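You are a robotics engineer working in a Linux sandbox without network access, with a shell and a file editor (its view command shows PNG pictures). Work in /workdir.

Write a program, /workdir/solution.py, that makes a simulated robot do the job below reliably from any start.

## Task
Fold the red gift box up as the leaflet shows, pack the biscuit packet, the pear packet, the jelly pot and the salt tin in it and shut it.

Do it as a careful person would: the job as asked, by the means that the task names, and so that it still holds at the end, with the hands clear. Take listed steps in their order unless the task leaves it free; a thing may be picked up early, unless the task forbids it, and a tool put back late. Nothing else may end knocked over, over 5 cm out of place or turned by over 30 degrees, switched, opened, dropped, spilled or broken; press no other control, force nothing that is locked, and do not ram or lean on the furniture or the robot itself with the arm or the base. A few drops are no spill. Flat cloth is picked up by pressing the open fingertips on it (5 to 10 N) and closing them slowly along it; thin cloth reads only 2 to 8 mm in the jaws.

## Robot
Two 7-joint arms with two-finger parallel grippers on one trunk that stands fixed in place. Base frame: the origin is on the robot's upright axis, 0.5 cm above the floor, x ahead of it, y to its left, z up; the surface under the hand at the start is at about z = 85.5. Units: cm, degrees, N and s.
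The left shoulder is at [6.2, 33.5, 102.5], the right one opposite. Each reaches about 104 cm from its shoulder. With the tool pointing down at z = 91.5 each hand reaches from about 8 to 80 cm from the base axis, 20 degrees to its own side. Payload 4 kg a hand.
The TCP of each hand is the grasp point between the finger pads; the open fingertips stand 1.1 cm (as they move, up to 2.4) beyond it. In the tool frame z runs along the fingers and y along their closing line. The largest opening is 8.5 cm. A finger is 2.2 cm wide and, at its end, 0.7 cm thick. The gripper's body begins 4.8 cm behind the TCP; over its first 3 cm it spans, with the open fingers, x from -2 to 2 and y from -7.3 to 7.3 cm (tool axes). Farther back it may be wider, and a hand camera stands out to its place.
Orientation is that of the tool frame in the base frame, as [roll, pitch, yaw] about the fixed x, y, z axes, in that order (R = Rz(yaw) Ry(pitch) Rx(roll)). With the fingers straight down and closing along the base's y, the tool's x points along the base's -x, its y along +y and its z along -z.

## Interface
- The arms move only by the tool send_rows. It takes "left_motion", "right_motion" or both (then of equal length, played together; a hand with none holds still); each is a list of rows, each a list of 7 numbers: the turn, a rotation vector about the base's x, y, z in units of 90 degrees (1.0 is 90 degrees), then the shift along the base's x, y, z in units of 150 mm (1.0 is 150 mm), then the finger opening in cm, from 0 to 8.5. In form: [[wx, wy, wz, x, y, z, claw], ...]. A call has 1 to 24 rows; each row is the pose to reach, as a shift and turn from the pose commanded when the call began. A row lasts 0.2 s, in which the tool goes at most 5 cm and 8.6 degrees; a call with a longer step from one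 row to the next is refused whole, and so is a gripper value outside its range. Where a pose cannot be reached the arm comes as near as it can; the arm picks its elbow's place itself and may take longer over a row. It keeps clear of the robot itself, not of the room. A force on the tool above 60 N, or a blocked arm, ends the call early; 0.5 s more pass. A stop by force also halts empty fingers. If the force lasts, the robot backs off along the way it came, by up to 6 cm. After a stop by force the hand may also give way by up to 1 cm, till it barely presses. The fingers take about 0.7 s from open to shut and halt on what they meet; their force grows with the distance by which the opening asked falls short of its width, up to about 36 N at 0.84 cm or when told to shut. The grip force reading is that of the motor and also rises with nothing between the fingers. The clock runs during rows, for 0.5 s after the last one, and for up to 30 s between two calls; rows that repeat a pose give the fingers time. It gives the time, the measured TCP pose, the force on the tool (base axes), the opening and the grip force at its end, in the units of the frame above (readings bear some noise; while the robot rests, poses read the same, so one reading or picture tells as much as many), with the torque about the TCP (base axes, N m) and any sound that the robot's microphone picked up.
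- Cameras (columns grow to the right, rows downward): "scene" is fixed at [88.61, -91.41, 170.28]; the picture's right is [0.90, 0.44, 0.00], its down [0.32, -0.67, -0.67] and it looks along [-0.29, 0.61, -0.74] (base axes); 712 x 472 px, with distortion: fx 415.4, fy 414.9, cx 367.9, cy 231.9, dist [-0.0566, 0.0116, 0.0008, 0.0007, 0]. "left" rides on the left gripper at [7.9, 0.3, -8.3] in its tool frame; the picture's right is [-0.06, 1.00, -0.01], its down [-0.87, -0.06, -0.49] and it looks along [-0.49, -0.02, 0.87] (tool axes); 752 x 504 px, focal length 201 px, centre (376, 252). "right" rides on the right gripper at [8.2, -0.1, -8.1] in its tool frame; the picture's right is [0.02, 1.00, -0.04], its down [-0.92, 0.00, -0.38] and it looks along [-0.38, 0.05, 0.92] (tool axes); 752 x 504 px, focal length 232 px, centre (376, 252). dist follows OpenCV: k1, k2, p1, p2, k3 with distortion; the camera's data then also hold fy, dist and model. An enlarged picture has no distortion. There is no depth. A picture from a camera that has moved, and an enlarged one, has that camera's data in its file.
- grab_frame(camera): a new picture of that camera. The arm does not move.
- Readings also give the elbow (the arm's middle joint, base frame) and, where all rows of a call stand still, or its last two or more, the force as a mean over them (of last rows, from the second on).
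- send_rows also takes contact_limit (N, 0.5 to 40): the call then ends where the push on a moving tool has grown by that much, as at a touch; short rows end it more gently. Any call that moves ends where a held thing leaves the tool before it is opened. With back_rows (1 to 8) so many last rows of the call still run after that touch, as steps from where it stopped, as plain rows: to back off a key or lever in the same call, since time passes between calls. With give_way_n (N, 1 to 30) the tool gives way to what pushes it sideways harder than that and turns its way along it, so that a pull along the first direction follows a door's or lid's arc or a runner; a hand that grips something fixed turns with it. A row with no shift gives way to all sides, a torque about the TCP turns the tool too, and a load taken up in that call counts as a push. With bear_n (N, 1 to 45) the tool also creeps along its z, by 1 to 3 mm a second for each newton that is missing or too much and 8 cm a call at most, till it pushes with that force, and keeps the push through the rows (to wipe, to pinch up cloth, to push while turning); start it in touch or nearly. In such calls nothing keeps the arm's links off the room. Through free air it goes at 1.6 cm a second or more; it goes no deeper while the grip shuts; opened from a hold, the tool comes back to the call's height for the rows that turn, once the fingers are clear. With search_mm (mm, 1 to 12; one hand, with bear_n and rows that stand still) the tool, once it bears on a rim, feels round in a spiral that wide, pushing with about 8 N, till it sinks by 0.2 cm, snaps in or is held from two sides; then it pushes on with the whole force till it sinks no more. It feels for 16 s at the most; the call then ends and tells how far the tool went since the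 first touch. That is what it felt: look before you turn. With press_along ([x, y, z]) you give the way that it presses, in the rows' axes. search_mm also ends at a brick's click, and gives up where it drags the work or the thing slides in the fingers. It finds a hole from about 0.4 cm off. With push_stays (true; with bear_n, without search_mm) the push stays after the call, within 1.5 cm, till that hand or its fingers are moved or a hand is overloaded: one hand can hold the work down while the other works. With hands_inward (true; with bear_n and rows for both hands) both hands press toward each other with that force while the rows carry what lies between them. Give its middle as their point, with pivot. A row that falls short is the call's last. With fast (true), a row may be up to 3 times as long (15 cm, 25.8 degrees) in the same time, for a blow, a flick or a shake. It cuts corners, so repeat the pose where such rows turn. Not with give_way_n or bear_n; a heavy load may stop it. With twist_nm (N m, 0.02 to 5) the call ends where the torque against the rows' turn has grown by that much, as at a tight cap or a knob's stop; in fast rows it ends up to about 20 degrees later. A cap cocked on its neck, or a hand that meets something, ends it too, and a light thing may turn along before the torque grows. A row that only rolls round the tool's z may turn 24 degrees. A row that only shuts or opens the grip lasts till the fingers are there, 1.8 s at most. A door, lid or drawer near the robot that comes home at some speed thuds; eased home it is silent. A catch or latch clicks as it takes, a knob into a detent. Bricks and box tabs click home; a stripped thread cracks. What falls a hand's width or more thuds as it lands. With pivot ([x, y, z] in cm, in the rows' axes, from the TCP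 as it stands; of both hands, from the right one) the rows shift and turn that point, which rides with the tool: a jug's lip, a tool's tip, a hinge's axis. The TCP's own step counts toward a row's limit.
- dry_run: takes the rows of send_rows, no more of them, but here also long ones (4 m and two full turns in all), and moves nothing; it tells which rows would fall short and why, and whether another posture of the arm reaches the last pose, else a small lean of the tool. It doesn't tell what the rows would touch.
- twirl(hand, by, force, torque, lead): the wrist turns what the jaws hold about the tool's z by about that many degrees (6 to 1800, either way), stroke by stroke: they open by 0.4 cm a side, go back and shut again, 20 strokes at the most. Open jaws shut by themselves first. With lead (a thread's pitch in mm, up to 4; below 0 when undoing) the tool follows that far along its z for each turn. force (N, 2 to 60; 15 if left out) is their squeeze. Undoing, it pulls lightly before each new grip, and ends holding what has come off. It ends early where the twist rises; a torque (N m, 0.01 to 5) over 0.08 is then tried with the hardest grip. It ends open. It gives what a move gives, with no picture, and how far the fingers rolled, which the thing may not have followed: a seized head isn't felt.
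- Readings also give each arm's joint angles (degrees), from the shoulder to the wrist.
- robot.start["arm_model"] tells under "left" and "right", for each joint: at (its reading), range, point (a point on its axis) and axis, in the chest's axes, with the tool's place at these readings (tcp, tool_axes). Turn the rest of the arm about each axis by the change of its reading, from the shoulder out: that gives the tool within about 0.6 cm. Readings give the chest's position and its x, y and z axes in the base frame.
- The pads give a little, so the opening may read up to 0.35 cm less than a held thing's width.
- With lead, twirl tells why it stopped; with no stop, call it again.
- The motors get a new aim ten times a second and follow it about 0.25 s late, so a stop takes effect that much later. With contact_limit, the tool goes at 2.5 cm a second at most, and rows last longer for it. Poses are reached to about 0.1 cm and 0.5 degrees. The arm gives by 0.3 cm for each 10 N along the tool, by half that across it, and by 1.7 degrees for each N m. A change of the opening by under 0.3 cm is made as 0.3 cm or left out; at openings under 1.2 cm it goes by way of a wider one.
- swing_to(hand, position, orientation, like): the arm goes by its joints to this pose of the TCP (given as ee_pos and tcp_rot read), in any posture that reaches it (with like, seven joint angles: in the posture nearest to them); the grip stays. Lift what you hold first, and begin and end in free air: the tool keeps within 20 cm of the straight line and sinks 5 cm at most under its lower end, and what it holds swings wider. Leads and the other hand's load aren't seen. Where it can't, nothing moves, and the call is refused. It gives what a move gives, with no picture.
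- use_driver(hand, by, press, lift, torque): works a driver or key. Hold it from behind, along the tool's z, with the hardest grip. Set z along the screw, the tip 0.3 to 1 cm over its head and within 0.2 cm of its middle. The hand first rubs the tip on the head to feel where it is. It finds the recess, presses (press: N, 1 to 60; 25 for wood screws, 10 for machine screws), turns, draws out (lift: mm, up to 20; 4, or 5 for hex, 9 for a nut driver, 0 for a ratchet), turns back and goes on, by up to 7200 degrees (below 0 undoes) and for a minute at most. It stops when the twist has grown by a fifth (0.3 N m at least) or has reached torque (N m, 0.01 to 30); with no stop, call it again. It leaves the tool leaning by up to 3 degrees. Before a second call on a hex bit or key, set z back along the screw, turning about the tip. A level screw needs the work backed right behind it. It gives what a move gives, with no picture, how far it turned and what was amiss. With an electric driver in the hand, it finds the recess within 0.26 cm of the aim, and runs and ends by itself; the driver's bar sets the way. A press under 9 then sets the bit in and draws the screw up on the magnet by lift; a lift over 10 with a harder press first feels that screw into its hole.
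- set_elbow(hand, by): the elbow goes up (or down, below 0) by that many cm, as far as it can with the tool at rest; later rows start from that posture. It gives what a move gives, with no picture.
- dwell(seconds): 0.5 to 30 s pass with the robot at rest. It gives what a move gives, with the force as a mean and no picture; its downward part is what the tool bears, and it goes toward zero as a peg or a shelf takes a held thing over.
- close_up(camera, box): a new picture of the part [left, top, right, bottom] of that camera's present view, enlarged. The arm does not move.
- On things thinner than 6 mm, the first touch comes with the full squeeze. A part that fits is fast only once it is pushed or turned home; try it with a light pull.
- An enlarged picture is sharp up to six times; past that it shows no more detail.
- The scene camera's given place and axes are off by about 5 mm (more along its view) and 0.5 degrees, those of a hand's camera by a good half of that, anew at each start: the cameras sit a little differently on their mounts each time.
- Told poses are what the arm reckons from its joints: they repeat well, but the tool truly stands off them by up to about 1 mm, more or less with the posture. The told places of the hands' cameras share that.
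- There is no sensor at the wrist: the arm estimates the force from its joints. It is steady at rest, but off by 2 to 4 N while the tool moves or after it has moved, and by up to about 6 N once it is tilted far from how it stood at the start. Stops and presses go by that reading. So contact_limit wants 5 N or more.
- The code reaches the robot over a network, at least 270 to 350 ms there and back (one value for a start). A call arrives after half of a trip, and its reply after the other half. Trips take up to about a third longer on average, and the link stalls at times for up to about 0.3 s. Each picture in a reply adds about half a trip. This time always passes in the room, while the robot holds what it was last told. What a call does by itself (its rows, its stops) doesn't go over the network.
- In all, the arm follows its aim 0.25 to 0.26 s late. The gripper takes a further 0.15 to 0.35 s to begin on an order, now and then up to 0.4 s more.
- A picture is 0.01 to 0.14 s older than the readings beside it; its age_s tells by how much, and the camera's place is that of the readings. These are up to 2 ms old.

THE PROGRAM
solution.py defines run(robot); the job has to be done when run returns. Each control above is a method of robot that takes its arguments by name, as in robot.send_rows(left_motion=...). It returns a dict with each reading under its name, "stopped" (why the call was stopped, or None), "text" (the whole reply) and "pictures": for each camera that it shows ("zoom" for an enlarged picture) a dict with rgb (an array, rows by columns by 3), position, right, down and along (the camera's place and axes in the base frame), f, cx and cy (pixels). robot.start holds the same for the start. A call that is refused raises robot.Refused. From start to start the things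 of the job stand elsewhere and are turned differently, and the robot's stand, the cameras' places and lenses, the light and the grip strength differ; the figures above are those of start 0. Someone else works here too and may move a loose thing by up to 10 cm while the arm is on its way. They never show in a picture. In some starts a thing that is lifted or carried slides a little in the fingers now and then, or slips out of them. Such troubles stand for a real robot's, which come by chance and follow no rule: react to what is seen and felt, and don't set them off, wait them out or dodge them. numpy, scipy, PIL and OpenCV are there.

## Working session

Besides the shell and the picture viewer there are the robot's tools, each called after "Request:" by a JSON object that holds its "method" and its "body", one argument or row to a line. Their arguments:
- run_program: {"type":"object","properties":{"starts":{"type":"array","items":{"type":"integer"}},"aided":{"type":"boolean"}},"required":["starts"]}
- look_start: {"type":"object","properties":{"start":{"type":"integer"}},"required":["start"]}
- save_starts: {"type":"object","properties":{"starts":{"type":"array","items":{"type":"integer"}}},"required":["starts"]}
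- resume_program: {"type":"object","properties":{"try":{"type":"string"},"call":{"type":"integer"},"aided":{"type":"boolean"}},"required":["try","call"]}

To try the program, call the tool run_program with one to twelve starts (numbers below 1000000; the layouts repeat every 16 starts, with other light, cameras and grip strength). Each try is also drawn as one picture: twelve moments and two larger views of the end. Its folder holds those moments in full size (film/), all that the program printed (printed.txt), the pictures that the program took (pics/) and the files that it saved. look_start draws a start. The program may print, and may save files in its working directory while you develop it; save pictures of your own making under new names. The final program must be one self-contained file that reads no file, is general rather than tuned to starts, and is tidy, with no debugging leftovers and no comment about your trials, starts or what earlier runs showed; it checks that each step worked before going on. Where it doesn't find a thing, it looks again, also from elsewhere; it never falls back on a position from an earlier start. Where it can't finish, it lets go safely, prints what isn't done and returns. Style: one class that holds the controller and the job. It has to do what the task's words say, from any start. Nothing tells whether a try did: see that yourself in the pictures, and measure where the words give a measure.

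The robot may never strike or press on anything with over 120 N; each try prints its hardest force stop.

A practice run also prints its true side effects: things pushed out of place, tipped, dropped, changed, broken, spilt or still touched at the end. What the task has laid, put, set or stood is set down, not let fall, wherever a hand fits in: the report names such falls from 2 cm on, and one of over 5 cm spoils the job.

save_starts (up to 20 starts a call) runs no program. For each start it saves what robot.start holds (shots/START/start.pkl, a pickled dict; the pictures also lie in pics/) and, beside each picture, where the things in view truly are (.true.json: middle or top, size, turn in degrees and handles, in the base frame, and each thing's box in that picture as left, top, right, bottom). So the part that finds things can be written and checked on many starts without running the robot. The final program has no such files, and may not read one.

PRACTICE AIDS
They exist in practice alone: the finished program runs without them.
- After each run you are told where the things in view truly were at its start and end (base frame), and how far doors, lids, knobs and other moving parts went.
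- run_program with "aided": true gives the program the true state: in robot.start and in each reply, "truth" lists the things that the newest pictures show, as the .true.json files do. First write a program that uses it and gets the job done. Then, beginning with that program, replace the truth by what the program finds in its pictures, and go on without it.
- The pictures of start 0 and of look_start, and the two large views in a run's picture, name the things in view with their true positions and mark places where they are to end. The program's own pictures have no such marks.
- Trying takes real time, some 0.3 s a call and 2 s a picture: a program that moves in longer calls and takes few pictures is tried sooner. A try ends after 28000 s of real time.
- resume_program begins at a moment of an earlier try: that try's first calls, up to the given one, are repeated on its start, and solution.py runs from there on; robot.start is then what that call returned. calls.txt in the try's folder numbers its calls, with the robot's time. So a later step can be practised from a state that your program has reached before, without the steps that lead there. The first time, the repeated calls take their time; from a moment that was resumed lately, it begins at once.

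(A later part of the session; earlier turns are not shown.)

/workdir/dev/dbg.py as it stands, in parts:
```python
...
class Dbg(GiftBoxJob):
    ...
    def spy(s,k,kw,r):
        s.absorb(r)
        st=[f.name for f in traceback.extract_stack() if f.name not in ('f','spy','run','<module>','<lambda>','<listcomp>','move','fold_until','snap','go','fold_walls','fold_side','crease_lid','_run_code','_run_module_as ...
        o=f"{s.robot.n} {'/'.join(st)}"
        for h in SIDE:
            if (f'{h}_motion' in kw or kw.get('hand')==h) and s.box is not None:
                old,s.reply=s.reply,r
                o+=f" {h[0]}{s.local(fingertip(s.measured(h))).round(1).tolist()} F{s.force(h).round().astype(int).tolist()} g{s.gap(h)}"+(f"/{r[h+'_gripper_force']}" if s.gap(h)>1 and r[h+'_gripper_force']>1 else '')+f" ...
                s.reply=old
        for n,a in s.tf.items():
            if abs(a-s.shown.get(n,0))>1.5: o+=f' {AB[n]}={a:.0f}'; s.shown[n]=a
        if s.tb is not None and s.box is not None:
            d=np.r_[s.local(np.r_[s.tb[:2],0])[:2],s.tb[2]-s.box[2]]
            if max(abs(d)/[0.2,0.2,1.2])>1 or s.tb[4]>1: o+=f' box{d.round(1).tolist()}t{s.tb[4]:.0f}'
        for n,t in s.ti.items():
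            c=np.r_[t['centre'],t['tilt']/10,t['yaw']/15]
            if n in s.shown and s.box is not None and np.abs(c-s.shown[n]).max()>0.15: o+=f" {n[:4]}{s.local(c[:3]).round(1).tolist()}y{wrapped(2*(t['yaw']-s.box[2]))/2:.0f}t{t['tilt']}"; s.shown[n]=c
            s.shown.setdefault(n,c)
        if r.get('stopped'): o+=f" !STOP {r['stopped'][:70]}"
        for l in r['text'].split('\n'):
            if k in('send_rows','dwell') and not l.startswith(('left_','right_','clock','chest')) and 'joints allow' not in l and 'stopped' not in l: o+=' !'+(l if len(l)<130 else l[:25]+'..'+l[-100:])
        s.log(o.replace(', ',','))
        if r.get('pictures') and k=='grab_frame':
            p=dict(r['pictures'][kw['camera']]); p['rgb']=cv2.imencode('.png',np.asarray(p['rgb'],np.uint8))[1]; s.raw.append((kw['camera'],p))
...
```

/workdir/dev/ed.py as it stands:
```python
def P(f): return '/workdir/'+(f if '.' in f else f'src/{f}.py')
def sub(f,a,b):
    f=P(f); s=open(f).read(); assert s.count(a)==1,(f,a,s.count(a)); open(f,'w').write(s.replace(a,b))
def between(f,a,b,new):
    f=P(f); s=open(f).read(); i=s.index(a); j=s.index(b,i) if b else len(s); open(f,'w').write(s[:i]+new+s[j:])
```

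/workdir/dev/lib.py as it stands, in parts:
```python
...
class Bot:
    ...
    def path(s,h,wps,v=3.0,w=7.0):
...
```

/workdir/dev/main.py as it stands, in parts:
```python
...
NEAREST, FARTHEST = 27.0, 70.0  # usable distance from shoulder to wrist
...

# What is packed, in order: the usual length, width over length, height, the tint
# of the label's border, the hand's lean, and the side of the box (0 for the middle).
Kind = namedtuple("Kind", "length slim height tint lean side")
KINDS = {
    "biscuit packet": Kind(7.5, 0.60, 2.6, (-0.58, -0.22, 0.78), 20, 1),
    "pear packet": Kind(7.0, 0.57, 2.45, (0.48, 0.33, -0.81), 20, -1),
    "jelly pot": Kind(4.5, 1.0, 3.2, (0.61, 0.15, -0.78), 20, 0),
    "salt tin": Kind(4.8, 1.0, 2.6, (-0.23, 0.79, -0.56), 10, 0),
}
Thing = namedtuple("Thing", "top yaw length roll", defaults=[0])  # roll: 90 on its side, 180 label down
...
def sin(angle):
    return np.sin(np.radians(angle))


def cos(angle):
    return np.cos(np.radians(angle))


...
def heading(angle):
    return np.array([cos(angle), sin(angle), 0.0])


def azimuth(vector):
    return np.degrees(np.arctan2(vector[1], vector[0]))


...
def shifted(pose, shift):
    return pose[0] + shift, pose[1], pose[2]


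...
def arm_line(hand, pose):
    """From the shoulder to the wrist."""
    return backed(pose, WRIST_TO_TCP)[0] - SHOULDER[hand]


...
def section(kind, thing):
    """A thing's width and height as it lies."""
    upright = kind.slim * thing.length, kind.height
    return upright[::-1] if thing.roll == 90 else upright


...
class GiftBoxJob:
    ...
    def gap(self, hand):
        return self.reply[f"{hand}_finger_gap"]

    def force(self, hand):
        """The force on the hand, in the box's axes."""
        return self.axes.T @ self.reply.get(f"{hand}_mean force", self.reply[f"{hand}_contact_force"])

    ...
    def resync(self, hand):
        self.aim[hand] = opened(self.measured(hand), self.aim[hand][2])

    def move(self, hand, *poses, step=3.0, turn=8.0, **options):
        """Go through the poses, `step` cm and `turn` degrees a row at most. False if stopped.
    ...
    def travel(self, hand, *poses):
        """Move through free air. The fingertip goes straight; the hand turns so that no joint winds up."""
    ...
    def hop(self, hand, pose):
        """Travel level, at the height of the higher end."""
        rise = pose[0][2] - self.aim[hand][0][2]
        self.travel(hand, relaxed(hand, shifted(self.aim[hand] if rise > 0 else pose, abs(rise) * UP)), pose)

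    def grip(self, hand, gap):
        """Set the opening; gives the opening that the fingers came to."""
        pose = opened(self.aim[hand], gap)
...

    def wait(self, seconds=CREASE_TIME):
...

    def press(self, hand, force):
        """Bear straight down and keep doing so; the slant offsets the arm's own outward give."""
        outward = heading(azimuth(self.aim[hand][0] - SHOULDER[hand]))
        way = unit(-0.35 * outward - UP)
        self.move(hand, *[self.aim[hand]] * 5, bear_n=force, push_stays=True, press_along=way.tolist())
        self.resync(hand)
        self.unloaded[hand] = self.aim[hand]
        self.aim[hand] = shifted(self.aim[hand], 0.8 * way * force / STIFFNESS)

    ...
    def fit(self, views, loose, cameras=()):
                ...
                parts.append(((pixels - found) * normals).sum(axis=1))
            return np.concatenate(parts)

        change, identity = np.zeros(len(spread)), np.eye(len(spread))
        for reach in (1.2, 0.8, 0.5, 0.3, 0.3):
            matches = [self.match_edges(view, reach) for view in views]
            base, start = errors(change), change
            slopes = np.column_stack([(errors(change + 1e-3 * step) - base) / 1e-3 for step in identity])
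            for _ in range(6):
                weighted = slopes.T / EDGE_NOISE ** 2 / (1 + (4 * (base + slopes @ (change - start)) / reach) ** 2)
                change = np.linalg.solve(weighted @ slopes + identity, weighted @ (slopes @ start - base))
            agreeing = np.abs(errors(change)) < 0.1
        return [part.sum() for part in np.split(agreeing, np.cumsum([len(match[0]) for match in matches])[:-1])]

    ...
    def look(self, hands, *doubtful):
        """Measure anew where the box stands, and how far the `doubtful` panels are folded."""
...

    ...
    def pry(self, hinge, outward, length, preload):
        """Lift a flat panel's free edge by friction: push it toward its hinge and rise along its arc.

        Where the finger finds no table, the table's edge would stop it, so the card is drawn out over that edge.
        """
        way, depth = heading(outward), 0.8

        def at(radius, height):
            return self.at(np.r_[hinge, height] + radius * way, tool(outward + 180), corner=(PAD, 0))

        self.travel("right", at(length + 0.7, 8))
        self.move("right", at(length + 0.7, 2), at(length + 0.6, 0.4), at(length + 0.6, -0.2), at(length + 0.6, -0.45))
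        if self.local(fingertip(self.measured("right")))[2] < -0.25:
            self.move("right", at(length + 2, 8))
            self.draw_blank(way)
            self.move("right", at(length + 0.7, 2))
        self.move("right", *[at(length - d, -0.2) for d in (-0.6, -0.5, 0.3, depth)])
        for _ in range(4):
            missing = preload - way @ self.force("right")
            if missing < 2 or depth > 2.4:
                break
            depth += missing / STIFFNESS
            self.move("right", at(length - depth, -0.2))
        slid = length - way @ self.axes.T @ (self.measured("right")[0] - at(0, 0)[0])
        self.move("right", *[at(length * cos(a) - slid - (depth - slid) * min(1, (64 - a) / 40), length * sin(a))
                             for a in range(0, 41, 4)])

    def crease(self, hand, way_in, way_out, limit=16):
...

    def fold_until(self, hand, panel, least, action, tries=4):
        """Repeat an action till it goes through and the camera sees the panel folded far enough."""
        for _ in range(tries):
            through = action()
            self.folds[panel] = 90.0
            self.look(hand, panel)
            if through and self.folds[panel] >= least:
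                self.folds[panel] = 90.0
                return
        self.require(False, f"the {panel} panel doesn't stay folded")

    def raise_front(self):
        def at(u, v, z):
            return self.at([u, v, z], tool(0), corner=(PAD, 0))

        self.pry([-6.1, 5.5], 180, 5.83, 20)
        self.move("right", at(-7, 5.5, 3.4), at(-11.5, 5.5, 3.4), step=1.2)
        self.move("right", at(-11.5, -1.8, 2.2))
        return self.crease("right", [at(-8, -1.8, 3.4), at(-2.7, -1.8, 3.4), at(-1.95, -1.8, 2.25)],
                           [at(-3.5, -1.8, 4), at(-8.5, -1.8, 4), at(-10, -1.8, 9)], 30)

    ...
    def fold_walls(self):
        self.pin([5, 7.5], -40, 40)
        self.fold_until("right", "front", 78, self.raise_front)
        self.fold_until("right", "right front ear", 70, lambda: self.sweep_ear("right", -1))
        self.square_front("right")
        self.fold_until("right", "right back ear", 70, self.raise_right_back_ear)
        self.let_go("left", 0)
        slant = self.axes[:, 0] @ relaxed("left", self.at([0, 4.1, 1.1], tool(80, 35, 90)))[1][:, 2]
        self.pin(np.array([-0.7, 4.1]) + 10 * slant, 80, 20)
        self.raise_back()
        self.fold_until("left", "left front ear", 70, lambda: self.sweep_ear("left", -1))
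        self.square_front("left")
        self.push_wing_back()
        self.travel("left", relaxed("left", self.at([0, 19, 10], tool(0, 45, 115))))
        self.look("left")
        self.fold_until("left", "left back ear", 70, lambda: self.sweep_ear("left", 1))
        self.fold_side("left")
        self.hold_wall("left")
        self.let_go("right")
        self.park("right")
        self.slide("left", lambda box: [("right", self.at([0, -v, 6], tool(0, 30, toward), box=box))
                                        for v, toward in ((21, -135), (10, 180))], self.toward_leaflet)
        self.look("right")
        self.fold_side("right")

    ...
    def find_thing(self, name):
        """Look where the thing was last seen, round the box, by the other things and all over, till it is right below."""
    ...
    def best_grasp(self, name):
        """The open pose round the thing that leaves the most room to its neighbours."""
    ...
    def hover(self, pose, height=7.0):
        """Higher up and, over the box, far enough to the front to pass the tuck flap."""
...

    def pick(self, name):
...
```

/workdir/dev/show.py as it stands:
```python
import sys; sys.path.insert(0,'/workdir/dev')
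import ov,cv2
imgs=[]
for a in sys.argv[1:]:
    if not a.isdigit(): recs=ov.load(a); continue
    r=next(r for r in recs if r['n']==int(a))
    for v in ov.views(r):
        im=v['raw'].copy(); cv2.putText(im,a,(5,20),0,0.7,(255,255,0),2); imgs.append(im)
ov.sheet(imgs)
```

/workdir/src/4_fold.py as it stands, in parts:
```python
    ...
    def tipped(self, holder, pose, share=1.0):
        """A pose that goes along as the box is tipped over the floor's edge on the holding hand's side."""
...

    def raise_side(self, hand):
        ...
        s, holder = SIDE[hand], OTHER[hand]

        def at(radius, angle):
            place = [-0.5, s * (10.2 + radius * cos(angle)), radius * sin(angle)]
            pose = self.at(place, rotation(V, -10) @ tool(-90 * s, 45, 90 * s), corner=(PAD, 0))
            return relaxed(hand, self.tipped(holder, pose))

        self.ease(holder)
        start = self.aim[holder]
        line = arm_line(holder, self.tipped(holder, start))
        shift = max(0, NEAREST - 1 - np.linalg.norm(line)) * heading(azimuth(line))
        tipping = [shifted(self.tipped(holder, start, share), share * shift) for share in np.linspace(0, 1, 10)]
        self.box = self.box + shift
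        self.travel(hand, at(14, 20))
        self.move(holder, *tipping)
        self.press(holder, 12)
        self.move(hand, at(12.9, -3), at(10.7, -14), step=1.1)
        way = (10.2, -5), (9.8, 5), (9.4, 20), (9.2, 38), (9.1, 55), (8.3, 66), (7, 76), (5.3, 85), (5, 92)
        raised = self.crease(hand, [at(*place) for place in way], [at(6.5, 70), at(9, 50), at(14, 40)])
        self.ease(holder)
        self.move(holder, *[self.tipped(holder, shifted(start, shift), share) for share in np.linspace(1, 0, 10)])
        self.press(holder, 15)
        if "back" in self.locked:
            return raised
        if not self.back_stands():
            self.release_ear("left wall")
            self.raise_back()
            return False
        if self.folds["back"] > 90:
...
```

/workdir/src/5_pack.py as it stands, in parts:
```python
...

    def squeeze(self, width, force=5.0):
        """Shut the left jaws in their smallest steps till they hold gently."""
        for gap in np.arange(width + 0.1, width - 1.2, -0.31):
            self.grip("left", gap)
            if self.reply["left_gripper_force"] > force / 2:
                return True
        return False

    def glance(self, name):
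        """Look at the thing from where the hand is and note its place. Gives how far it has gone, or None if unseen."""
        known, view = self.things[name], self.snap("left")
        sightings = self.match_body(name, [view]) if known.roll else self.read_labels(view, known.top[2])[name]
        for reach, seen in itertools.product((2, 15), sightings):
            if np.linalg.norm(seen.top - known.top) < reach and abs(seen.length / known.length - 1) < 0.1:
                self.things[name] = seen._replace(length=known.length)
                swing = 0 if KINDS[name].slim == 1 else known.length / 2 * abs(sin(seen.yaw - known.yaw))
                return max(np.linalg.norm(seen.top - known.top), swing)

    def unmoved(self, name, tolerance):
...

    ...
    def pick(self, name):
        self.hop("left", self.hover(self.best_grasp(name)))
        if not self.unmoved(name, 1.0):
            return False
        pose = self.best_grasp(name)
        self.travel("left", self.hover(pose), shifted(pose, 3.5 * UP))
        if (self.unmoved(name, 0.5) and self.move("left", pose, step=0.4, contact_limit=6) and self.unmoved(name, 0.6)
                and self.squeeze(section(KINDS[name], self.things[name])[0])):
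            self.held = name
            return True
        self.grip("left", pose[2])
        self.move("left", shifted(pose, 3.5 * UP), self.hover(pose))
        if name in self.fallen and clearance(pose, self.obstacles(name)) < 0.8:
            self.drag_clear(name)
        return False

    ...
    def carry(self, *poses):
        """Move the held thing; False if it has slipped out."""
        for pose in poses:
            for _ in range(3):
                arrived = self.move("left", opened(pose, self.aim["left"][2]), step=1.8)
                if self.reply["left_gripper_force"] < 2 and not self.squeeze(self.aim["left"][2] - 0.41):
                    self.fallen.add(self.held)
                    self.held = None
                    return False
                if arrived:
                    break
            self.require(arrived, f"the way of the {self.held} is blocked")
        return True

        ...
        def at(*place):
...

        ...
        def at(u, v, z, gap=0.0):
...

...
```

Request:
{"method": "resume_program", "body": {
  "try": "063_start105",
  "call": 285,
  "aided": true
}}

```text
start 105: the program ran to its end; ended at 1013 s after 138 calls; force stops 0; side effects: gb stars broken; the hand isn't clear of gb jelly; picture: runs/065_start105/film.png
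truly, at the start (base frame, cm): red gift box middle [52.1, -17.2, 85.9], turned -95.0 degrees; biscuit packet middle [54.0, 11.8, 88.3], turned -38.0 degrees; red gift box inside top [52.5, -17.2, 86.0], turned -95.0 degrees; pear packet middle [62.6, 14.0, 88.2], turned -149.0 degrees; jelly pot middle [60.0, 21.8, 88.7], turned 1.0 degrees; salt tin middle [51.2, 24.5, 88.2], turned -26.0 degrees; red gift box front wall middle [43.1, -16.5, 85.9], turned to 0.0 degrees (shut 90.0, open 0.0); red gift box left front ear middle [44.3, -4.0, 85.9], turned to 0.0 degrees (shut 90.0, open 0.0); serving board middle [57.7, 17.6, 86.4], turned -177.0 degrees; raclette cheese slice middle [54.4, 38.9, 86.6]; red gift box left outer wall middle [53.1, -4.2, 85.9], turned to 0.0 degrees (shut 90.0, open 0.0); red gift box right front ear middle [42.3, -29.0, 85.9], turned to 0.0 degrees (shut 90.0, open 0.0); red gift box left wall top middle [53.4, -1.1, 85.9], turned to 0.0 degrees (shut 90.0, open 0.0); red gift box left inner wall middle [53.6, 2.0, 85.9], turned to 0.0 degrees (shut 90.0, open 0.0); cheese plate middle [58.2, 38.6, 86.2], turned 86.0 degrees; raclette cheese slice middle [62.0, 38.3, 86.6]
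truly, at the end (base frame, cm): red gift box middle [53.4, -13.4, 85.9], turned -94.0 degrees; biscuit packet middle [54.1, 11.9, 88.3], turned -38.0 degrees; red gift box inside top [53.8, -13.4, 86.0], turned -94.0 degrees; pear packet middle [62.5, 14.0, 88.2], turned -148.0 degrees; jelly pot middle [60.0, 21.8, 88.7], turned 1.0 degrees; salt tin middle [51.2, 24.4, 88.2], turned -26.0 degrees; serving board middle [57.7, 17.6, 86.4], turned -177.0 degrees; juice glass middle [75.0, 17.5, 90.4], turned 31.0 degrees; red gift box right lid wing middle [59.5, -22.9, 98.3], turned to 94.0 degrees (shut 90.0, open 0.0); red gift box left back ear middle [57.5, -3.8, 88.7], turned to 89.5 degrees (shut 90.0, open 0.0); red gift box left outer wall middle [54.1, -3.3, 88.8], turned to 89.6 degrees (shut 90.0, open 0.0); red gift box left wall top middle [54.1, -3.5, 91.7], turned to 91.6 degrees (shut 90.0, open 0.0); red gift box left inner wall middle [54.1, -3.8, 88.8], turned to 88.4 degrees (shut 90.0, open 0.0); juice glass middle [78.9, 4.1, 90.4], turned 86.0 degrees; red gift box left lid wing middle [60.8, -4.7, 98.3], turned to 93.3 degrees (shut 90.0, open 0.0); red gift box left front ear middle [50.7, -3.3, 88.7], turned to 89.5 degrees (shut 90.0, open 0.0)
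truly, parts that move: red gift box front wall turns from 90 (shut) to 0 (open) degrees: 0 at the start, -1.7 to 153.5 on the way, 89.7 at the end; red gift box left front ear turns from 90 (shut) to 0 (open) degrees: 0 at the start, -43.2 to 150.7 on the way, 89.5 at the end; red gift box left outer wall turns from 90 (shut) to 0 (open) degrees: 0 at the start, -0.2 to 90.4 on the way, 89.6 at the end; red gift box right front ear turns from 90 (shut) to 0 (open) degrees: 0 at the start, -43.2 to 151.6 on the way, 89.5 at the end; red gift box left wall top turns from 90 (shut) to 0 (open) degrees: 0 at the start, 0 to 103.7 on the way, 91.6 at the end; red gift box left inner wall turns from 90 (shut) to 0 (open) degrees: 0 at the start, 0 to 106.3 on the way, 88.4 at the end; red gift box right outer wall turns from 90 (shut) to 0 (open) degrees: 0 at the start, 0 to 90.4 on the way, 89.6 at the end; red gift box back wall turns from 90 (shut) to 0 (open) degrees: -0 at the start, -0 to 91.8 on the way, 89 at the end
4.27 0.35 4.17/7 4.12/7 4.12/7 | 4.12/7
4.27 0.35 4.12/7 4.12/6 4.12/8 | 4.12/7
4.27 0.4 4.12/6 4.12/7 4.12/7 | 4.12/7
4.27 0.4 4.12/8 4.12/9 4.12/9 | 4.12/9
4.27 0.45 4.12/9 4.12/10 4.12/10 | 4.12/9
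4.27 0.45 4.12/10 4.12/10 4.12/9 | 4.12/9
4.27 0.45 4.12/9 4.12/9 4.12/9 | 4.12/9
4.27 0.5 4.09/13 4.09/14 4.09/13 | 4.09/13
4.27 0.5 4.09/13 4.09/12 4.09/12 | 4.09/12
4.27 0.55 4.09/13 4.09/13 4.09/13 | 4.09/13
4.27 0.6 4.00/14 4.00/14 4.00/14 | 4.00/14
4.27 0.7 3.92/15 3.92/15 3.92/15 | 3.92/14
4.27 0.8 3.84/16 3.84/16 3.84/16 | 3.84/16
4.27 0.9 3.75/17crack 3.75/17 3.75/17 | 3.75/16
4.27 1.0 3.67/18 3.67/18 3.67/18 | 3.67/18
4.27 0.45 3.84/1 3.84/0 3.84/1 | 3.84/1
3.85 0.35 3.81/13 3.81/13 3.81/12 | 3.81/12
3.85 0.4 3.81/14 3.81/13 3.81/14 | 3.81/14
3.85 0.45 3.81/16 3.81/16 3.81/16 | 3.81/17
3.85 0.45 3.81/17 3.81/16 3.81/17 | 3.81/17
3.85 0.5 3.81/17 3.81/17 3.81/17 | 3.81/17
3.85 0.6 3.81/21 3.81/20 3.81/21 | 3.81/20
3.85 0.7 3.67/22 3.67/21 3.67/21 | 3.67/21
3.85 0.9 3.53/27 3.53/22 3.53/21 | 3.53/21
3.85 0.45 3.56/7 3.56/7 3.56/8 | 3.56/7
```

```bash
cd /workdir; python3 - <<'E'
import sys; sys.path.insert(0,'dev')
from ed import *
sub('1_head','''# What is packed, in order: the usual length, width over length, height, the tint
# of the label's border, the hand's lean, and the side of the box (0 for the middle).
Kind = namedtuple("Kind", "length slim height tint lean side")
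KINDS = {
    "biscuit packet": Kind(7.5, 0.60, 2.6, (-0.58, -0.22, 0.78), 20, 1),
    "pear packet": Kind(7.0, 0.57, 2.45, (0.48, 0.33, -0.81), 20, -1),
    "jelly pot": Kind(4.5, 1.0, 3.2, (0.61, 0.15, -0.78), 20, 0),
    "salt tin": Kind(4.8, 1.0, 2.6, (-0.23, 0.79, -0.56), 10, 0),
''','''# What is packed, in order: the usual length, width over length, height, tint, how far
# under its width the jaws are sent, the hand's lean, and the side of the box (0 for the middle).
Kind = namedtuple("Kind", "length slim height tint bite lean side")
KINDS = {
    "biscuit packet": Kind(7.5, 0.60, 2.6, (-0.58, -0.22, 0.78), 0.46, 20, 1),
    "pear packet": Kind(7.0, 0.57, 2.45, (0.48, 0.33, -0.81), 0.36, 20, -1),
    "jelly pot": Kind(4.5, 1.0, 3.2, (0.61, 0.15, -0.78), 0.58, 20, 0),
    "salt tin": Kind(4.8, 1.0, 2.6, (-0.23, 0.79, -0.56), 0.55, 10, 0),
''')
between('5_pack','    def squeeze(','    def glance(','''    def squeeze(self, name):
        """Hold the thing gently, in one step: jaws that are sent barely under its width don't hold steady."""
        self.grip("left", section(KINDS[name], self.things[name])[0] - KINDS[name].bite)
        return self.holding()

    def holding(self):
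        return self.reply["left_gripper_force"] > 3 and self.gap("left") > self.aim["left"][2] + 0.1

''')
sub('5_pack','''and self.unmoved(name, 0.6)
                and self.squeeze(section(KINDS[name], self.things[name])[0])):''','''
                and self.unmoved(name, 0.6) and self.squeeze(name)):''')
sub('5_pack','contact_limit=6) \n','contact_limit=6)\n')
sub('5_pack','''                if self.reply["left_gripper_force"] < 2 and not self.squeeze(self.aim["left"][2] - 0.41):
''','''                if not self.holding():
                    self.wait(1)
                if not self.holding():
''')
sub('2_motion','''        self.move(hand, *[self.aim[hand]] * 5, bear_n=force, push_stays=True, press_along=way.tolist())
        self.resync(hand)
''','''        for force in force * np.array([1, 0.85, 0.7]):
            if self.move(hand, *[self.aim[hand]] * 5, bear_n=float(force), push_stays=True, press_along=way.tolist()):
                break
        self.resync(hand)
''')
sub('4_fold','''        self.travel("right", at(length + 0.7, 8))
''','''        self.travel("right", at(length + 0.7, 8))
        if self.force("left")[2] < 20:
            self.resync("left")
            self.press("left", 40)
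''')
sub('4_fold','''        self.move("right", *[at(length * cos(a) - slid - (depth - slid) * min(1, (64 - a) / 40), length * sin(a))
                             for a in range(0, 41, 4)])
''','''        self.move("right", *[at(length * cos(a) - np.interp(a, [24, 64], [depth, slid]),
                                length * sin(a) - np.interp(a, [40, 56], [0, 0.8])) for a in range(0, 81, 4)])
''')
sub('4_fold','''        self.move("right", at(-7, 5.5, 3.4), at(-11.5, 5.5, 3.4), step=1.2)
''','''        self.move("right", at(-11.5, 5.5, 3.4), step=1.2)
''')
sub('4_fold','''    def fold_until(self, hand, panel, least, action, tries=4):
        """Repeat an action till it goes through and the camera sees the panel folded far enough."""
        for _ in range(tries):''','''    def fold_until(self, cameras, panel, least, action):
        """Repeat an action till it goes through and the cameras see the panel folded far enough."""
        for _ in range(5):''')
sub('4_fold','''            self.look(hand, panel)
''','''            self.look(cameras, panel)
''')
sub('4_fold','''self.fold_until("right", "front", 78''','''self.fold_until("left right", "front", 78''')
sub('4_fold','''self.fold_until("right", "right front ear"''','''self.fold_until("left right", "right front ear"''')
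E
python3 - <<'E'
s=open('/workdir/dev/dbg.py').read()
s=s.replace("""        for n,a in s.tf.items():""","""        if 'pry' in st and 'right_motion' in kw: o+=f" pin{r['left_contact_force'][2]:.0f}"
        for n,a in s.tf.items():""",1)
open('/workdir/dev/dbg.py','w').write(s)
E
./build; sed -n '/def pick/,/def drag_clear/p;/def carry/,/def set_down/p' src/5_pack.py; timeout 500 python3 dev/chk.py "[0,9]" 2>&1 | cut -c1-200 | tail -5
```

```text
    def pick(self, name):
        self.hop("left", self.hover(self.best_grasp(name)))
        if not self.unmoved(name, 1.0):
            return False
        pose = self.best_grasp(name)
        self.travel("left", self.hover(pose), shifted(pose, 3.5 * UP))
        if (self.unmoved(name, 0.5) and self.move("left", pose, step=0.4, contact_limit=6)
                and self.unmoved(name, 0.6) and self.squeeze(name)):
            self.held = name
            return True
        self.grip("left", pose[2])
        self.move("left", shifted(pose, 3.5 * UP), self.hover(pose))
        if name in self.fallen and clearance(pose, self.obstacles(name)) < 0.8:
            self.drag_clear(name)
        return False

    def drag_clear(self, name):
    def carry(self, *poses):
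        """Move the held thing; False if it has slipped out."""
        for pose in poses:
            for _ in range(3):
                arrived = self.move("left", opened(pose, self.aim["left"][2]), step=1.8)
                if not self.holding():
                    self.wait(1)
                if not self.holding():
                    self.fallen.add(self.held)
                    self.held = None
                    return False
                if arrived:
                    break
            self.require(arrived, f"the way of the {self.held} is blocked")
        return True

    def set_down(self, pose):
Stopped: the biscuit packet doesn't come to lie in the box. Not done: pack the biscuit packet, pack the pear packet, pack the jelly pot, pack the salt tin, shut the box.
Stopped: the biscuit packet doesn't come to lie in the box. Not done: pack the biscuit packet, pack the pear packet, pack the jelly pot, pack the salt tin, shut the box.
0 t719 
9 t718 
```

```bash
cd /workdir; python3 - <<'E'
import sys; sys.path.insert(0,'dev')
from ed import *
sub('5_pack',''' > 3 and self.gap("left") > self.aim["left"][2] + 0.1''',''' > 3''')
sub('5_pack','''                if not self.holding():
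                    self.wait(1)
''','')
sub('4_fold','''            self.resync("left")
            self.press("left", 40)
''','''            self.press("left", 40)
''')
sub('2_motion','''        for force in force * np.array([1, 0.85, 0.7]):
            if self.move(hand, *[self.aim[hand]] * 5, bear_n=float(force), push_stays=True, press_along=way.tolist()):
                break
''','''        for _ in range(3):
            if self.move(hand, *[self.aim[hand]] * 5, bear_n=force, push_stays=True, press_along=way.tolist()):
                break
            force *= 0.85
''')
E
./build; timeout 500 python3 dev/chk.py "[0,9]" 2>&1 | cut -c1-200 | tail -5; ./sm 063 2>&1 | grep -v "start97\|start109" | cut -c1-170 | head -50
```

```text
The box is folded, packed and shut.
The box is folded, packed and shut.
0 t837 
9 t838 
063_start100 L4 n=443  44:lookerr[0.36,-0.02,-0.58] 370:put/carry:STOP(left)
063_start105 L9 n=468  194:roll_side:STOP(left) 287:squeeze/grip:sound 348:put/carry:STOP(left) 395:put/carry:STOP(left) 413:squeeze/grip:STOP(left) 414:squeeze/grip:STOP
063_start110 L14 n=455  281:put/carry:STOP(left) 283:squeeze/grip:STOP(left) 382:put/carry:STOP(left)
063_start111 L15 n=445  
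063_start74 L10 n=436  185:roll_side:STOP(left) 186:roll_side:STOP(left) 188:roll_side:STOP(left) 364:put/carry:STOP(left) 383:put/carry:STOP(left)
063_start83 L3 n=422 {'raise_front': 4} 
063_start91 L11 n=416  
063_start92 L12 n=438  330:hop/travel:item 331:GLANCE None jell[5.04,-3.3,0.02]L0.17 332:pick/travel:item 333:GLANCE None jell[6.94,-4.6,0.02]L0.17 335:GLANCE None jell[6
063_start96 L0 n=429 {'raise_front': 4} 155:roll_side:STOP(left) 186:raise_side:item
063_start98 L2 n=449 {'raise_side/press': 6} 129:STANDS False 44.3 169:roll_side:STOP(left) 243:fold_wing:STOP(left) 257:let_go/grip:item
```

```bash
cd /workdir; W=150 ./lg 063_start92 330 337 | cut -c1-140; echo; W=170 ./lg 063_start96 184 187; echo; W=170 ./lg 063_start98 246 258 | grep -v LOOK; echo;  W=170 ./lg 063_start98 119 129; python3 dev/show.py 063_start92 331 333
```

```text
330 hop/travel l[-0.8,25.9,9.8] F[-1,-1,0] g6.4 D50 jell[-1.2,26.1,2.9]y89t0
331 glance/glance jell[-5.9,29.2,2.9]y85t0
GLANCE None jell[5.04, -3.3, 0.02]L0.17
332 pick/travel l[-0.7,26.0,6.2] F[-1,0,-1] g6.4 D48 jell[-7.8,30.5,2.9]y84t0
GLANCE None jell[6.94, -4.6, 0.02]L0.17
334 pick l[-0.7,25.9,2.8] F[-2,0,2] g6.4 D47
GLANCE None jell[6.94, -4.6, 0.02]L0.17
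336 squeeze/grip l[-0.6,25.9,2.4] F[-2,0,2] g4.47 D47
337 squeeze/grip l[-0.6,25.9,2.4] F[-2,0,2] g4.2 D47

184 raise_side/ease l[-2.3,9.7,2.8] F[-1,-1,0] g0.63 D37
185 raise_side/travel r[-0.3,-20.2,16.6] F[2,1,-1] g0.0 D50
186 raise_side l[-2.3,10.7,2.8] F[-1,-1,0] g0.63 D31 box[-0.1,0.6,-0.1]t21 jell[-1.4,15.1,3.0]y45t0
187 raise_side/press l[-2.2,10.8,2.7] F[-1,-1,12] g0.67 D31 box[0.0,0.6,-0.1]t22

246 fold_wing r[5.4,-16.5,18.6] F[1,-1,1] g4.61 D49 BW=89 LID=0 RW=88
249 hold_wall/travel r[-2.9,-10.8,11.2] F[0,-1,3] g3.01 D39
250 hold_wall/travel r[-4.4,-9.9,10.0] F[-1,-2,3] g3.01 D32
253 hold_wall r[-2.4,-9.9,3.1] F[-3,-1,4] g3.01 D29 box[0.1,0.2,-0.4]t0
254 hold_wall/grip r[-2.3,-9.8,2.9] F[-2,-1,3] g0.64 D29 box[0.1,0.2,-0.4]t0
255 hold_wall/press r[-2.3,-9.8,2.9] F[-1,0,11] g0.64 D29 box[0.1,0.2,-0.4]t0
256 let_go/ease l[-1.8,10.1,1.8] F[2,-1,1] g0.64 D40 box[0.1,0.2,-0.4]t0
257 let_go/grip l[-1.8,10.1,1.7] F[0,-1,-1] g2.56 D40 box[-0.0,0.2,0.6]t0 bisc[7.2,16.8,2.5]y-25t0 pear[-2.7,17.9,2.5]y-75t0 jell[6.4,28.2,3.0]y62t0 salt[-0.7,30.0,2.7]y1
258 let_go l[-3.9,10.1,11.3] F[1,-1,-2] g2.56 D43

119 raise_side/travel l[-0.3,21.9,12.7] F[-2,1,-1] g0.0 D50 box[-2.5,-0.1,0.7]t1
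120 raise_side r[4.4,-10.5,1.4] F[-2,-2,2] g0.19 D26 BW=43 RO=2 RBE=74 box[0.6,0.6,-8.3]t5
121 raise_side/press r[4.4,-10.5,1.4] F[-4,-2,12] g0.19 D26 box[0.7,0.6,-8.3]t5
122 raise_side l[-0.4,21.1,4.8] F[0,1,0] g0.0 D47 box[0.7,0.6,-8.3]t5
123 raise_side/crease l[-0.3,8.9,9.4] F[-1,1,1] g0.0 D53 box[0.8,0.6,-8.3]t5
125 raise_side/crease l[-0.3,18.4,16.2] F[-1,-1,-1] g0.0 D53 box[0.8,0.6,-9.3]t5
126 raise_side/ease r[4.4,-10.5,1.4] F[-3,-2,2] g0.19 D26 box[0.8,0.6,-9.3]t5
127 raise_side r[4.7,-10.2,1.5] F[-2,-7,4] g0.32 D28 RBE=85 box[1.0,0.7,-8.3]t5
128 raise_side/press r[4.7,-10.2,1.5] F[-3,-7,15] g0.32 D27 box[1.0,0.7,-8.3]t4
STANDS False 44.3
```

View /workdir/pics/m.png

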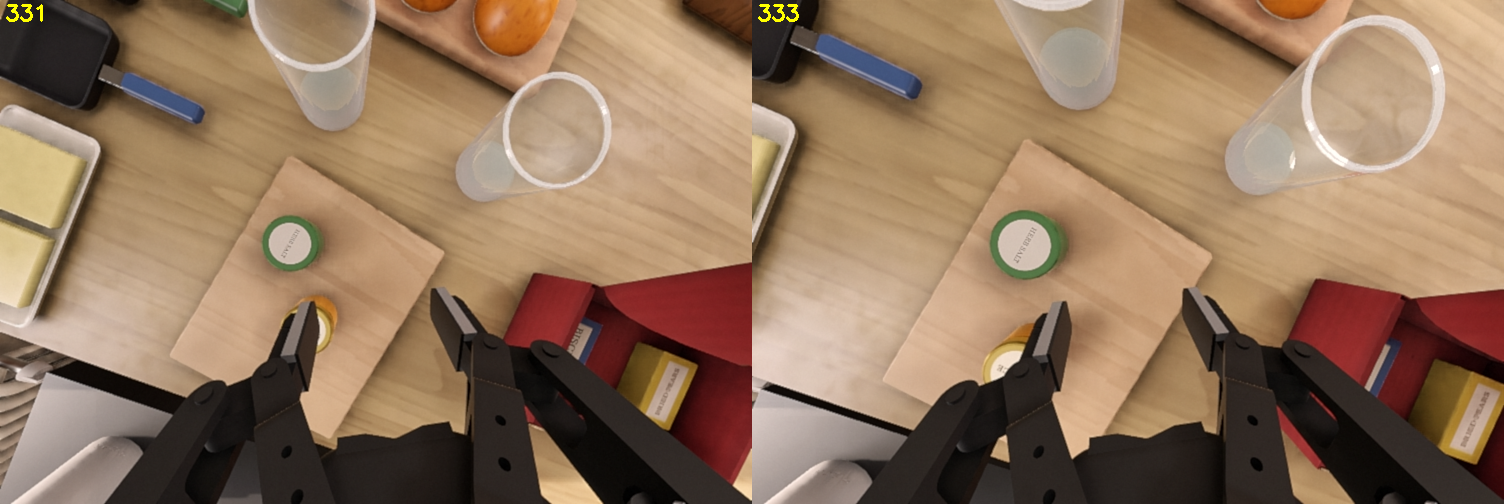

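```bash
cd /workdir; grep -B2 -H "GLANCE None" runs/0{58,60,63}*/log.txt | grep -v "glance/glance\|^--" | sed 's/runs.//; s/.log.txt//; s/ F\[.*//' | cut -c1-90 | paste - - | cut -c1-150; for d in runs/0{55,58,60,63}*; do l=$(grep -m1 "raise_side r\[" $d/log.txt | sed 's/ J\[[^]]*\]//; s/ raise_side//'); echo "${d:5} L$(( ${d##*start} % 16 )) $l"; done | awk '{print}' | sed 's/_start/ /' | grep -E " D(2[0-9]) " | cut -c1-130; W=150 ./lg 063_start98 129 168 | grep -E "raise_side r|raise_back r|STANDS|LOOK"
```

```text
058_start64-326 pick l[-0.6,26.1,3.0]	058_start64:GLANCE None jell[0.0, 0.06, -0.07]L0.08
058_start67-321 hop/travel l[-15.9,24.7,9.5]	058_start67:GLANCE None jell[-0.16, -6.12, -0.05]L-0.05
058_start68-318 put l[-1.5,-4.3,9.3]	058_start68:GLANCE None pear[0.22, 0.0, -0.12]L-0.13y-2
058_start68-320 put l[-4.4,-4.3,13.3]	058_start68:GLANCE None pear[0.22, 0.0, -0.12]L-0.13y-2
058_start68-377 put l[-1.9,-0.4,9.2]	058_start68:GLANCE None salt[0.04, 0.0, 0.13]L-0.03
060_start81-412 put l[-1.8,-0.1,9.2]	060_start81:GLANCE None salt[-0.09, -0.11, 0.02]L0.16
060_start91-300 hop/travel l[-27.1,68.3,10.0]	060_start91:GLANCE None pear[-5.65, 45.68, -0.72]L-0.89y83
060_start91-303 pick/travel l[-27.3,68.7,6.7]	060_start91:GLANCE None pear[-5.65, 45.68, -0.72]L-0.89y83
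063_start92-330 hop/travel l[-0.8,25.9,9.8]	063_start92:GLANCE None jell[5.04, -3.3, 0.02]L0.17
063_start92-332 pick/travel l[-0.7,26.0,6.2]	063_start92:GLANCE None jell[6.94, -4.6, 0.02]L0.17
063_start92-334 pick l[-0.7,25.9,2.8]	063_start92:GLANCE None jell[6.94, -4.6, 0.02]L0.17
055 49 L1 113 r[4.3,-10.5,1.4] F[-3,-3,0] g0.2 D26 RO=13 box[0.2,-0.8,-0.2]t15
055 50 L2 112 r[4.3,-10.5,2.2] F[-1,-1,1] g0.2 D27 BW=87 RO=14 RBE=81 box[1.5,0.4,-8.3]t15
055 54 L6 123 r[3.9,-10.3,1.0] F[2,-1,4] g0.2 D27 RO=15 box[-0.0,-0.5,0.1]t15
055 57 L9 112 r[4.0,-10.1,1.0] F[4,0,3] g0.22 D27 RO=15 box[-0.1,-0.4,-0.4]t15
055 58 L10 119 r[4.0,-10.4,1.2] F[0,0,1] g0.19 D26 RO=14 box[-0.0,-0.7,-0.3]t14
055 60 L12 123 r[3.6,-10.0,1.0] F[-4,2,8] g0.2 D26 RO=15 RBE=86 box[-0.4,-0.0,-0.8]t15
055 61 L13 112 r[3.9,-10.1,1.0] F[-2,3,12] g0.2 D26 RFE=14 RO=15 RBE=88 box[-0.3,-0.3,0.4]t15
058 64 L0 115 r[4.0,-10.3,1.1] F[1,2,2] g0.19 D28 RO=14 box[-0.1,-0.4,-1.2]t14
058 66 L2 115 r[3.9,-10.0,0.9] F[-4,2,6] g0.21 D26 RO=15 RBE=85 box[0.2,-0.0,-3.0]t15
058 67 L3 115 r[3.9,-10.4,2.0] F[0,0,-1] g0.2 D26 BW=90 RO=14 RBE=86 box[0.3,-0.1,-4.0]t15
058 77 L13 124 r[3.7,-10.0,1.0] F[-8,1,10] g0.2 D27 RO=14 box[-0.2,-0.2,-1.1]t14
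058 78 L14 115 r[4.1,-10.2,1.1] F[-1,-1,6] g0.2 D28 RO=15 box[0.2,-0.3,0.1]t15
060 74 L10 127 r[4.2,-10.4,2.0] F[1,1,0] g0.21 D27 RO=13 box[0.2,-0.3,-1.8]t15
060 78 L14 115 r[4.3,-10.1,1.1] F[2,2,2] g0.68 D27 RO=9 BW=87 RBE=87 box[0.0,-0.2,0.8]t9
060 81 L1 124 r[4.2,-10.0,1.7] F[-1,2,0] g0.2 D26 RO=13 RT=2 box[-0.1,-0.2,1.4]t15
060 86 L6 114 r[4.1,-10.2,1.1] F[-2,-2,1] g0.2 D27 RO=14 box[0.1,-0.4,-0.6]t14
060 89 L9 123 r[4.3,-10.2,2.2] F[1,3,3] g0.21 D27 RO=15 box[0.0,-0.3,1.0]t15
060 92 L12 117 r[4.2,-10.0,0.9] F[-2,1,6] g0.21 D26 RO=15 BW=90 box[0.1,-0.1,-0.6]t15
063 105 L9 126 r[4.1,-10.4,2.1] F[1,1,6] g0.2 D27 RO=15 box[-0.4,-0.3,0.4]t15
063 110 L14 119 r[4.2,-10.3,2.1] F[0,0,4] g0.2 D28 RO=15 box[-0.2,-0.3,0.7]t15
063 74 L10 119 r[4.1,-10.5,1.9] F[1,2,1] g0.21 D27 RO=14 box[0.1,-0.3,-1.2]t15
063 83 L3 133 r[4.3,-10.6,2.2] F[0,0,2] g0.2 D26 RO=13 box[0.3,-0.4,-1.1]t15
063 92 L12 121 r[3.7,-10.1,1.0] F[-7,3,7] g0.21 D26 RO=14 RBE=87 box[-0.2,-0.0,-2.2]t15
063 96 L0 133 r[4.0,-10.1,1.0] F[3,-1,5] g0.21 D28 RO=15 box[-0.2,-0.4,-0.5]t15
063 98 L2 120 r[4.4,-10.5,1.4] F[-2,-2,2] g0.19 D26 BW=43 RO=2 RBE=74 box[0.6,0.6,-8.3]t5
STANDS False 44.3
LOOK [-0.07, 0.15, -0.33] moved [-0.4, -0.0, -1.0] [('BW', 42, 42.6), ('LO', 2, None)]
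139 raise_side/raise_back r[6.4,-9.8,3.4] F[1,-1,3] g5.95 D55
143 raise_side/raise_back r[4.1,-9.8,2.2] F[-1,0,4] g0.19 D28 BW=90
STANDS True 91.8
LOOK [-0.04, 0.05, -0.34] moved [-0.1, 0.1, 1.0] []
150 raise_side r[3.7,-10.4,1.0] F[-1,0,2] g0.19 D26 RO=14 RBE=85 box[0.7,0.0,-6.3]t14
157 raise_side r[4.1,-10.0,1.6] F[-2,0,2] g0.19 D28 BW=87 RO=3 RBE=82 box[1.6,0.8,-8.3]t3
STANDS True 91.6
```

```bash
cd /workdir; python3 - <<'E'
import sys; sys.path.insert(0,'dev')
from ed import *
between('4_fold','''        start = self.aim[holder]
        line = arm_line''','''        self.press(holder, 12)
        self.move(hand, at(12.9''','''        line = arm_line(holder, self.tipped(holder, self.aim[holder]))
        shift = max(0, NEAREST - 1 - np.linalg.norm(line)) * heading(azimuth(line))
        self.box = self.box + shift
        tipping = [self.tipped(holder, shifted(self.aim[holder], shift), share) for share in np.linspace(0, 1, 10)]
        self.travel(hand, at(14, 20))
        self.move(holder, *tipping, step=0.4)
''')
sub('4_fold','''self.move(holder, *[self.tipped(holder, shifted(start, shift), share) for share in np.linspace(1, 0, 10)])''','''self.move(holder, *tipping[::-1])''')
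sub('5_pack','''    def pick(self, name):
        self.hop("left", self.hover(self.best_grasp(name)))
        if not self.unmoved(name, 1.0):
            return False
''','''    def pick(self, name, wary):
        """Take the thing, checking on the way down that it is still there. If `wary`, it has to show from close by."""
        self.hop("left", self.hover(self.best_grasp(name)))
        gone = self.glance(name)
        if wary if gone is None else gone > 1:
            return False
''')
sub('5_pack','''        for _ in range(6):
            self.find_thing(name)
            if self.pick(name) and''','''        for attempt in range(8):
            self.find_thing(name)
            if self.pick(name, wary=attempt < 2) and''')
E
sed -n '/def raise_side/,/def slacken/p' src/4_fold.py | sed -n 9,22p; ./res 063_start98 117 'j.fold_side("left")'
```

```text
        self.ease(holder)
        line = arm_line(holder, self.tipped(holder, self.aim[holder]))
        shift = max(0, NEAREST - 1 - np.linalg.norm(line)) * heading(azimuth(line))
        self.box = self.box + shift
        tipping = [self.tipped(holder, shifted(self.aim[holder], shift), share) for share in np.linspace(0, 1, 10)]
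        self.travel(hand, at(14, 20))
        self.move(holder, *tipping, step=0.4)
        self.press(holder, 12)
        self.move(hand, at(12.9, -3), at(10.7, -14), step=1.1)
        way = (10.2, -5), (9.8, 5), (9.4, 20), (9.2, 38), (9.1, 55), (8.3, 66), (7, 76), (5.3, 85), (5, 92)
        raised = self.crease(hand, [at(*place) for place in way], [at(6.5, 70), at(9, 50), at(14, 40)])
        self.ease(holder)
        self.move(holder, *tipping[::-1])[(94, 'locate'), (106, 'locate'), (115, 'locate'), (129, 'back'), (134, 'locate')]
```

```bash
cd /workdir; ./res 063_start98 115 'j.fold_side("left")'
```

```text
(no output)
```

Request:
{"method": "resume_program", "body": {
  "try": "063_start98",
  "call": 115,
  "aided": true
}}

```text
start 98: the program ran to its end; ended at 477 s after 68 calls; force stops 0; side effects: gift box right back ear is still touched; picture: runs/066_start98/film.png
truly, at the start (base frame, cm): red gift box middle [42.5, -22.0, 86.6], turned -99.0 degrees; biscuit packet middle [53.6, 4.9, 88.9], turned 146.0 degrees; red gift box inside top [42.9, -22.0, 86.7], turned -99.0 degrees; pear packet middle [44.0, 7.4, 88.9], turned 95.0 degrees; jelly pot middle [54.5, 16.2, 89.4], turned 53.0 degrees; salt tin middle [47.8, 19.2, 89.1], turned 7.0 degrees; serving board middle [50.8, 11.2, 87.1], turned 169.0 degrees; red gift box left inner wall middle [45.5, -3.0, 86.6], turned to 0.0 degrees (shut 90.0, open 0.0); juice glass middle [64.0, 1.9, 90.8], turned 73.0 degrees; red gift box left wall top middle [45.0, -6.0, 86.6], turned to 0.0 degrees (shut 90.0, open 0.0); juice glass middle [67.7, 16.6, 90.8], turned 104.0 degrees; red gift box front wall middle [33.7, -20.6, 86.6], turned to 0.0 degrees (shut 90.0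, open 0.0); red gift box left outer wall middle [44.5, -9.1, 86.6], turned to 0.0 degrees (shut 90.0, open 0.0); red gift box left front ear middle [35.7, -8.2, 86.6], turned to -0.0 degrees (shut 90.0, open 0.0); red gift box left back ear middle [53.2, -10.9, 86.6], turned to 0.0 degrees (shut 90.0, open 0.0); red gift box right front ear middle [31.8, -33.0, 86.6], turned to -0.0 degrees (shut 90.0, open 0.0)
truly, at the end (base frame, cm): red gift box middle [46.0, -22.0, 86.7], turned -101.0 degrees; biscuit packet middle [53.6, 4.9, 88.9], turned 146.0 degrees; red gift box inside top [46.4, -22.0, 86.8], turned -101.0 degrees; pear packet middle [44.0, 7.5, 88.9], turned 95.0 degrees; jelly pot middle [54.5, 16.3, 89.4], turned 53.0 degrees; salt tin middle [47.8, 19.2, 89.1], turned 7.0 degrees; red gift box right back ear middle [47.5, -32.4, 89.4], turned to 88.9 degrees (shut 90.0, open 0.0); red gift box right outer wall middle [43.5, -34.7, 86.7], turned to 2.7 degrees (shut 90.0, open 0.0); red gift box right front ear middle [40.7, -31.0, 89.4], turned to 88.7 degrees (shut 90.0, open 0.0); red gift box right wall top middle [42.8, -37.8, 86.8], turned to 0.5 degrees (shut 90.0, open 0.0); red gift box right lid wing middle [50.3, -34.6, 98.5], turned to 0.0 degrees (shut 90.0, open 0.0); red gift box right inner wall middle [42.2, -40.8, 87.0], turned to 0.4 degrees (shut 90.0, open 0.0); red gift box back wall middle [52.1, -23.2, 89.6], turned to 87.5 degrees (shut 90.0, open 0.0); red gift box left lid wing middle [55.5, -12.5, 98.7], turned to -23.0 degrees (shut 90.0, open 0.0); red gift box left wall top middle [47.9, -12.3, 92.6], turned to 88.3 degrees (shut 90.0, open 0.0); red gift box front wall middle [40.0, -20.8, 89.5], turned to 89.3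 degrees (shut 90.0, open 0.0)
truly, parts that move: red gift box left inner wall turns from 90 (shut) to 0 (open) degrees: 0 at the start, -1.7 to 102.5 on the way, 91 at the end; red gift box left wall top turns from 90 (shut) to 0 (open) degrees: 0 at the start, -1.8 to 103.6 on the way, 88.3 at the end; red gift box front wall turns from 90 (shut) to 0 (open) degrees: 0 at the start, 0 to 151.2 on the way, 89.3 at the end; red gift box left outer wall turns from 90 (shut) to 0 (open) degrees: 0 at the start, -2.1 to 90.4 on the way, 89.5 at the end; red gift box left front ear turns from 90 (shut) to 0 (open) degrees: -0 at the start, -32.8 to 150.4 on the way, 89.5 at the end; red gift box left back ear turns from 90 (shut) to 0 (open) degrees: 0 at the start, 0 to 153 on the way, 89.5 at the end; red gift box right front ear turns from 90 (shut) to 0 (open) degrees: -0 at the start, -32.8 to 150.1 on the way, 88.7 at the end; red gift box back wall turns from 90 (shut) to 0 (open) degrees: -0 at the start, -0 to 91.8 on the way, 87.5 at the end
```

```bash
cd /workdir; W=150 ./lg 066_start98 116 150 | head -24
```

```text
116 raise_side/ease r[4.3,-10.1,1.4] F[-1,0,1] g0.19 D26 RBE=90 LW=-23 RFE=89 LBE=91 BW=90 LFE=89
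117 raise_side/travel l[-0.2,21.0,12.3] F[-1,0,0] g0.0 D49 FW=90 box[-2.5,-0.1,0.7]t0
118 raise_side/travel l[-0.3,21.8,12.7] F[0,0,0] g0.0 D50 box[-2.5,-0.1,0.7]t0
119 raise_side r[4.4,-10.5,1.5] F[0,-3,1] g0.19 D26 RBE=75 BW=43 box[0.5,0.4,-7.3]t9
120 raise_side/press r[4.4,-10.5,1.5] F[-2,-4,12] g0.19 D26 RO=2 LT=-2 LI=-2 box[0.5,0.4,-6.3]t9
121 raise_side l[-0.4,21.1,4.8] F[0,1,0] g0.0 D47 LO=-2 box[0.5,0.4,-6.3]t9
122 raise_side/crease l[-0.3,8.9,9.4] F[-1,1,0] g0.0 D53 box[0.5,0.4,-6.3]t9
124 raise_side/crease l[-0.4,18.4,16.1] F[-1,0,-1] g0.0 D53 box[0.5,0.5,-6.3]t9
125 raise_side/ease r[4.3,-10.5,1.5] F[-1,-4,1] g0.19 D26 box[0.5,0.5,-7.3]t9
126 raise_side r[4.7,-10.2,1.5] F[-3,-8,7] g0.29 D28 RBE=86 box[0.7,0.5,-6.3]t9
127 raise_side/press r[4.7,-10.2,1.5] F[-4,-9,16] g0.29 D27 box[0.7,0.5,-6.3]t8
STANDS False 44.1
129 release_ear/ease r[4.7,-10.1,1.5] F[-2,-8,4] g0.29 D28 box[0.7,0.5,-6.3]t8
130 release_ear/grip r[4.4,-10.2,2.0] F[-1,-2,1] g5.95 D28 RBE=88 box[-0.2,0.1,-1.3]t0
131 raise_side/release_ear r[1.6,-9.8,6.1] F[-1,-2,0] g5.95 D28 box[-0.2,0.1,-1.3]t0
LOOK [-0.05, 0.15, 0.19] moved [-0.1, -0.0, -1.5] [('BW', 43, 43.5), ('LO', 0, None)]
135 raise_back/travel r[7.5,-9.5,8.3] F[0,0,2] g5.95 D58
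136 raise_back/travel r[7.5,-9.5,8.3] F[0,0,3] g5.95 D58
137 raise_back/travel r[7.7,-9.8,8.2] F[0,-1,2] g5.95 D58
138 raise_side/raise_back r[6.4,-9.8,3.4] F[0,1,4] g5.95 D55
139 raise_back/grip r[6.3,-9.8,2.9] F[0,1,4] g0.19 D55 RBE=90
140 raise_back/let_go l[-1.3,20.5,25.5] F[-1,0,-1] g0.0 D58
141 park/travel l[-4.0,24.0,16.1] F[0,0,-1] g0.0 D49
142 raise_side/raise_back r[4.2,-9.8,2.3] F[-1,-3,4] g0.19 D28 BW=90
```

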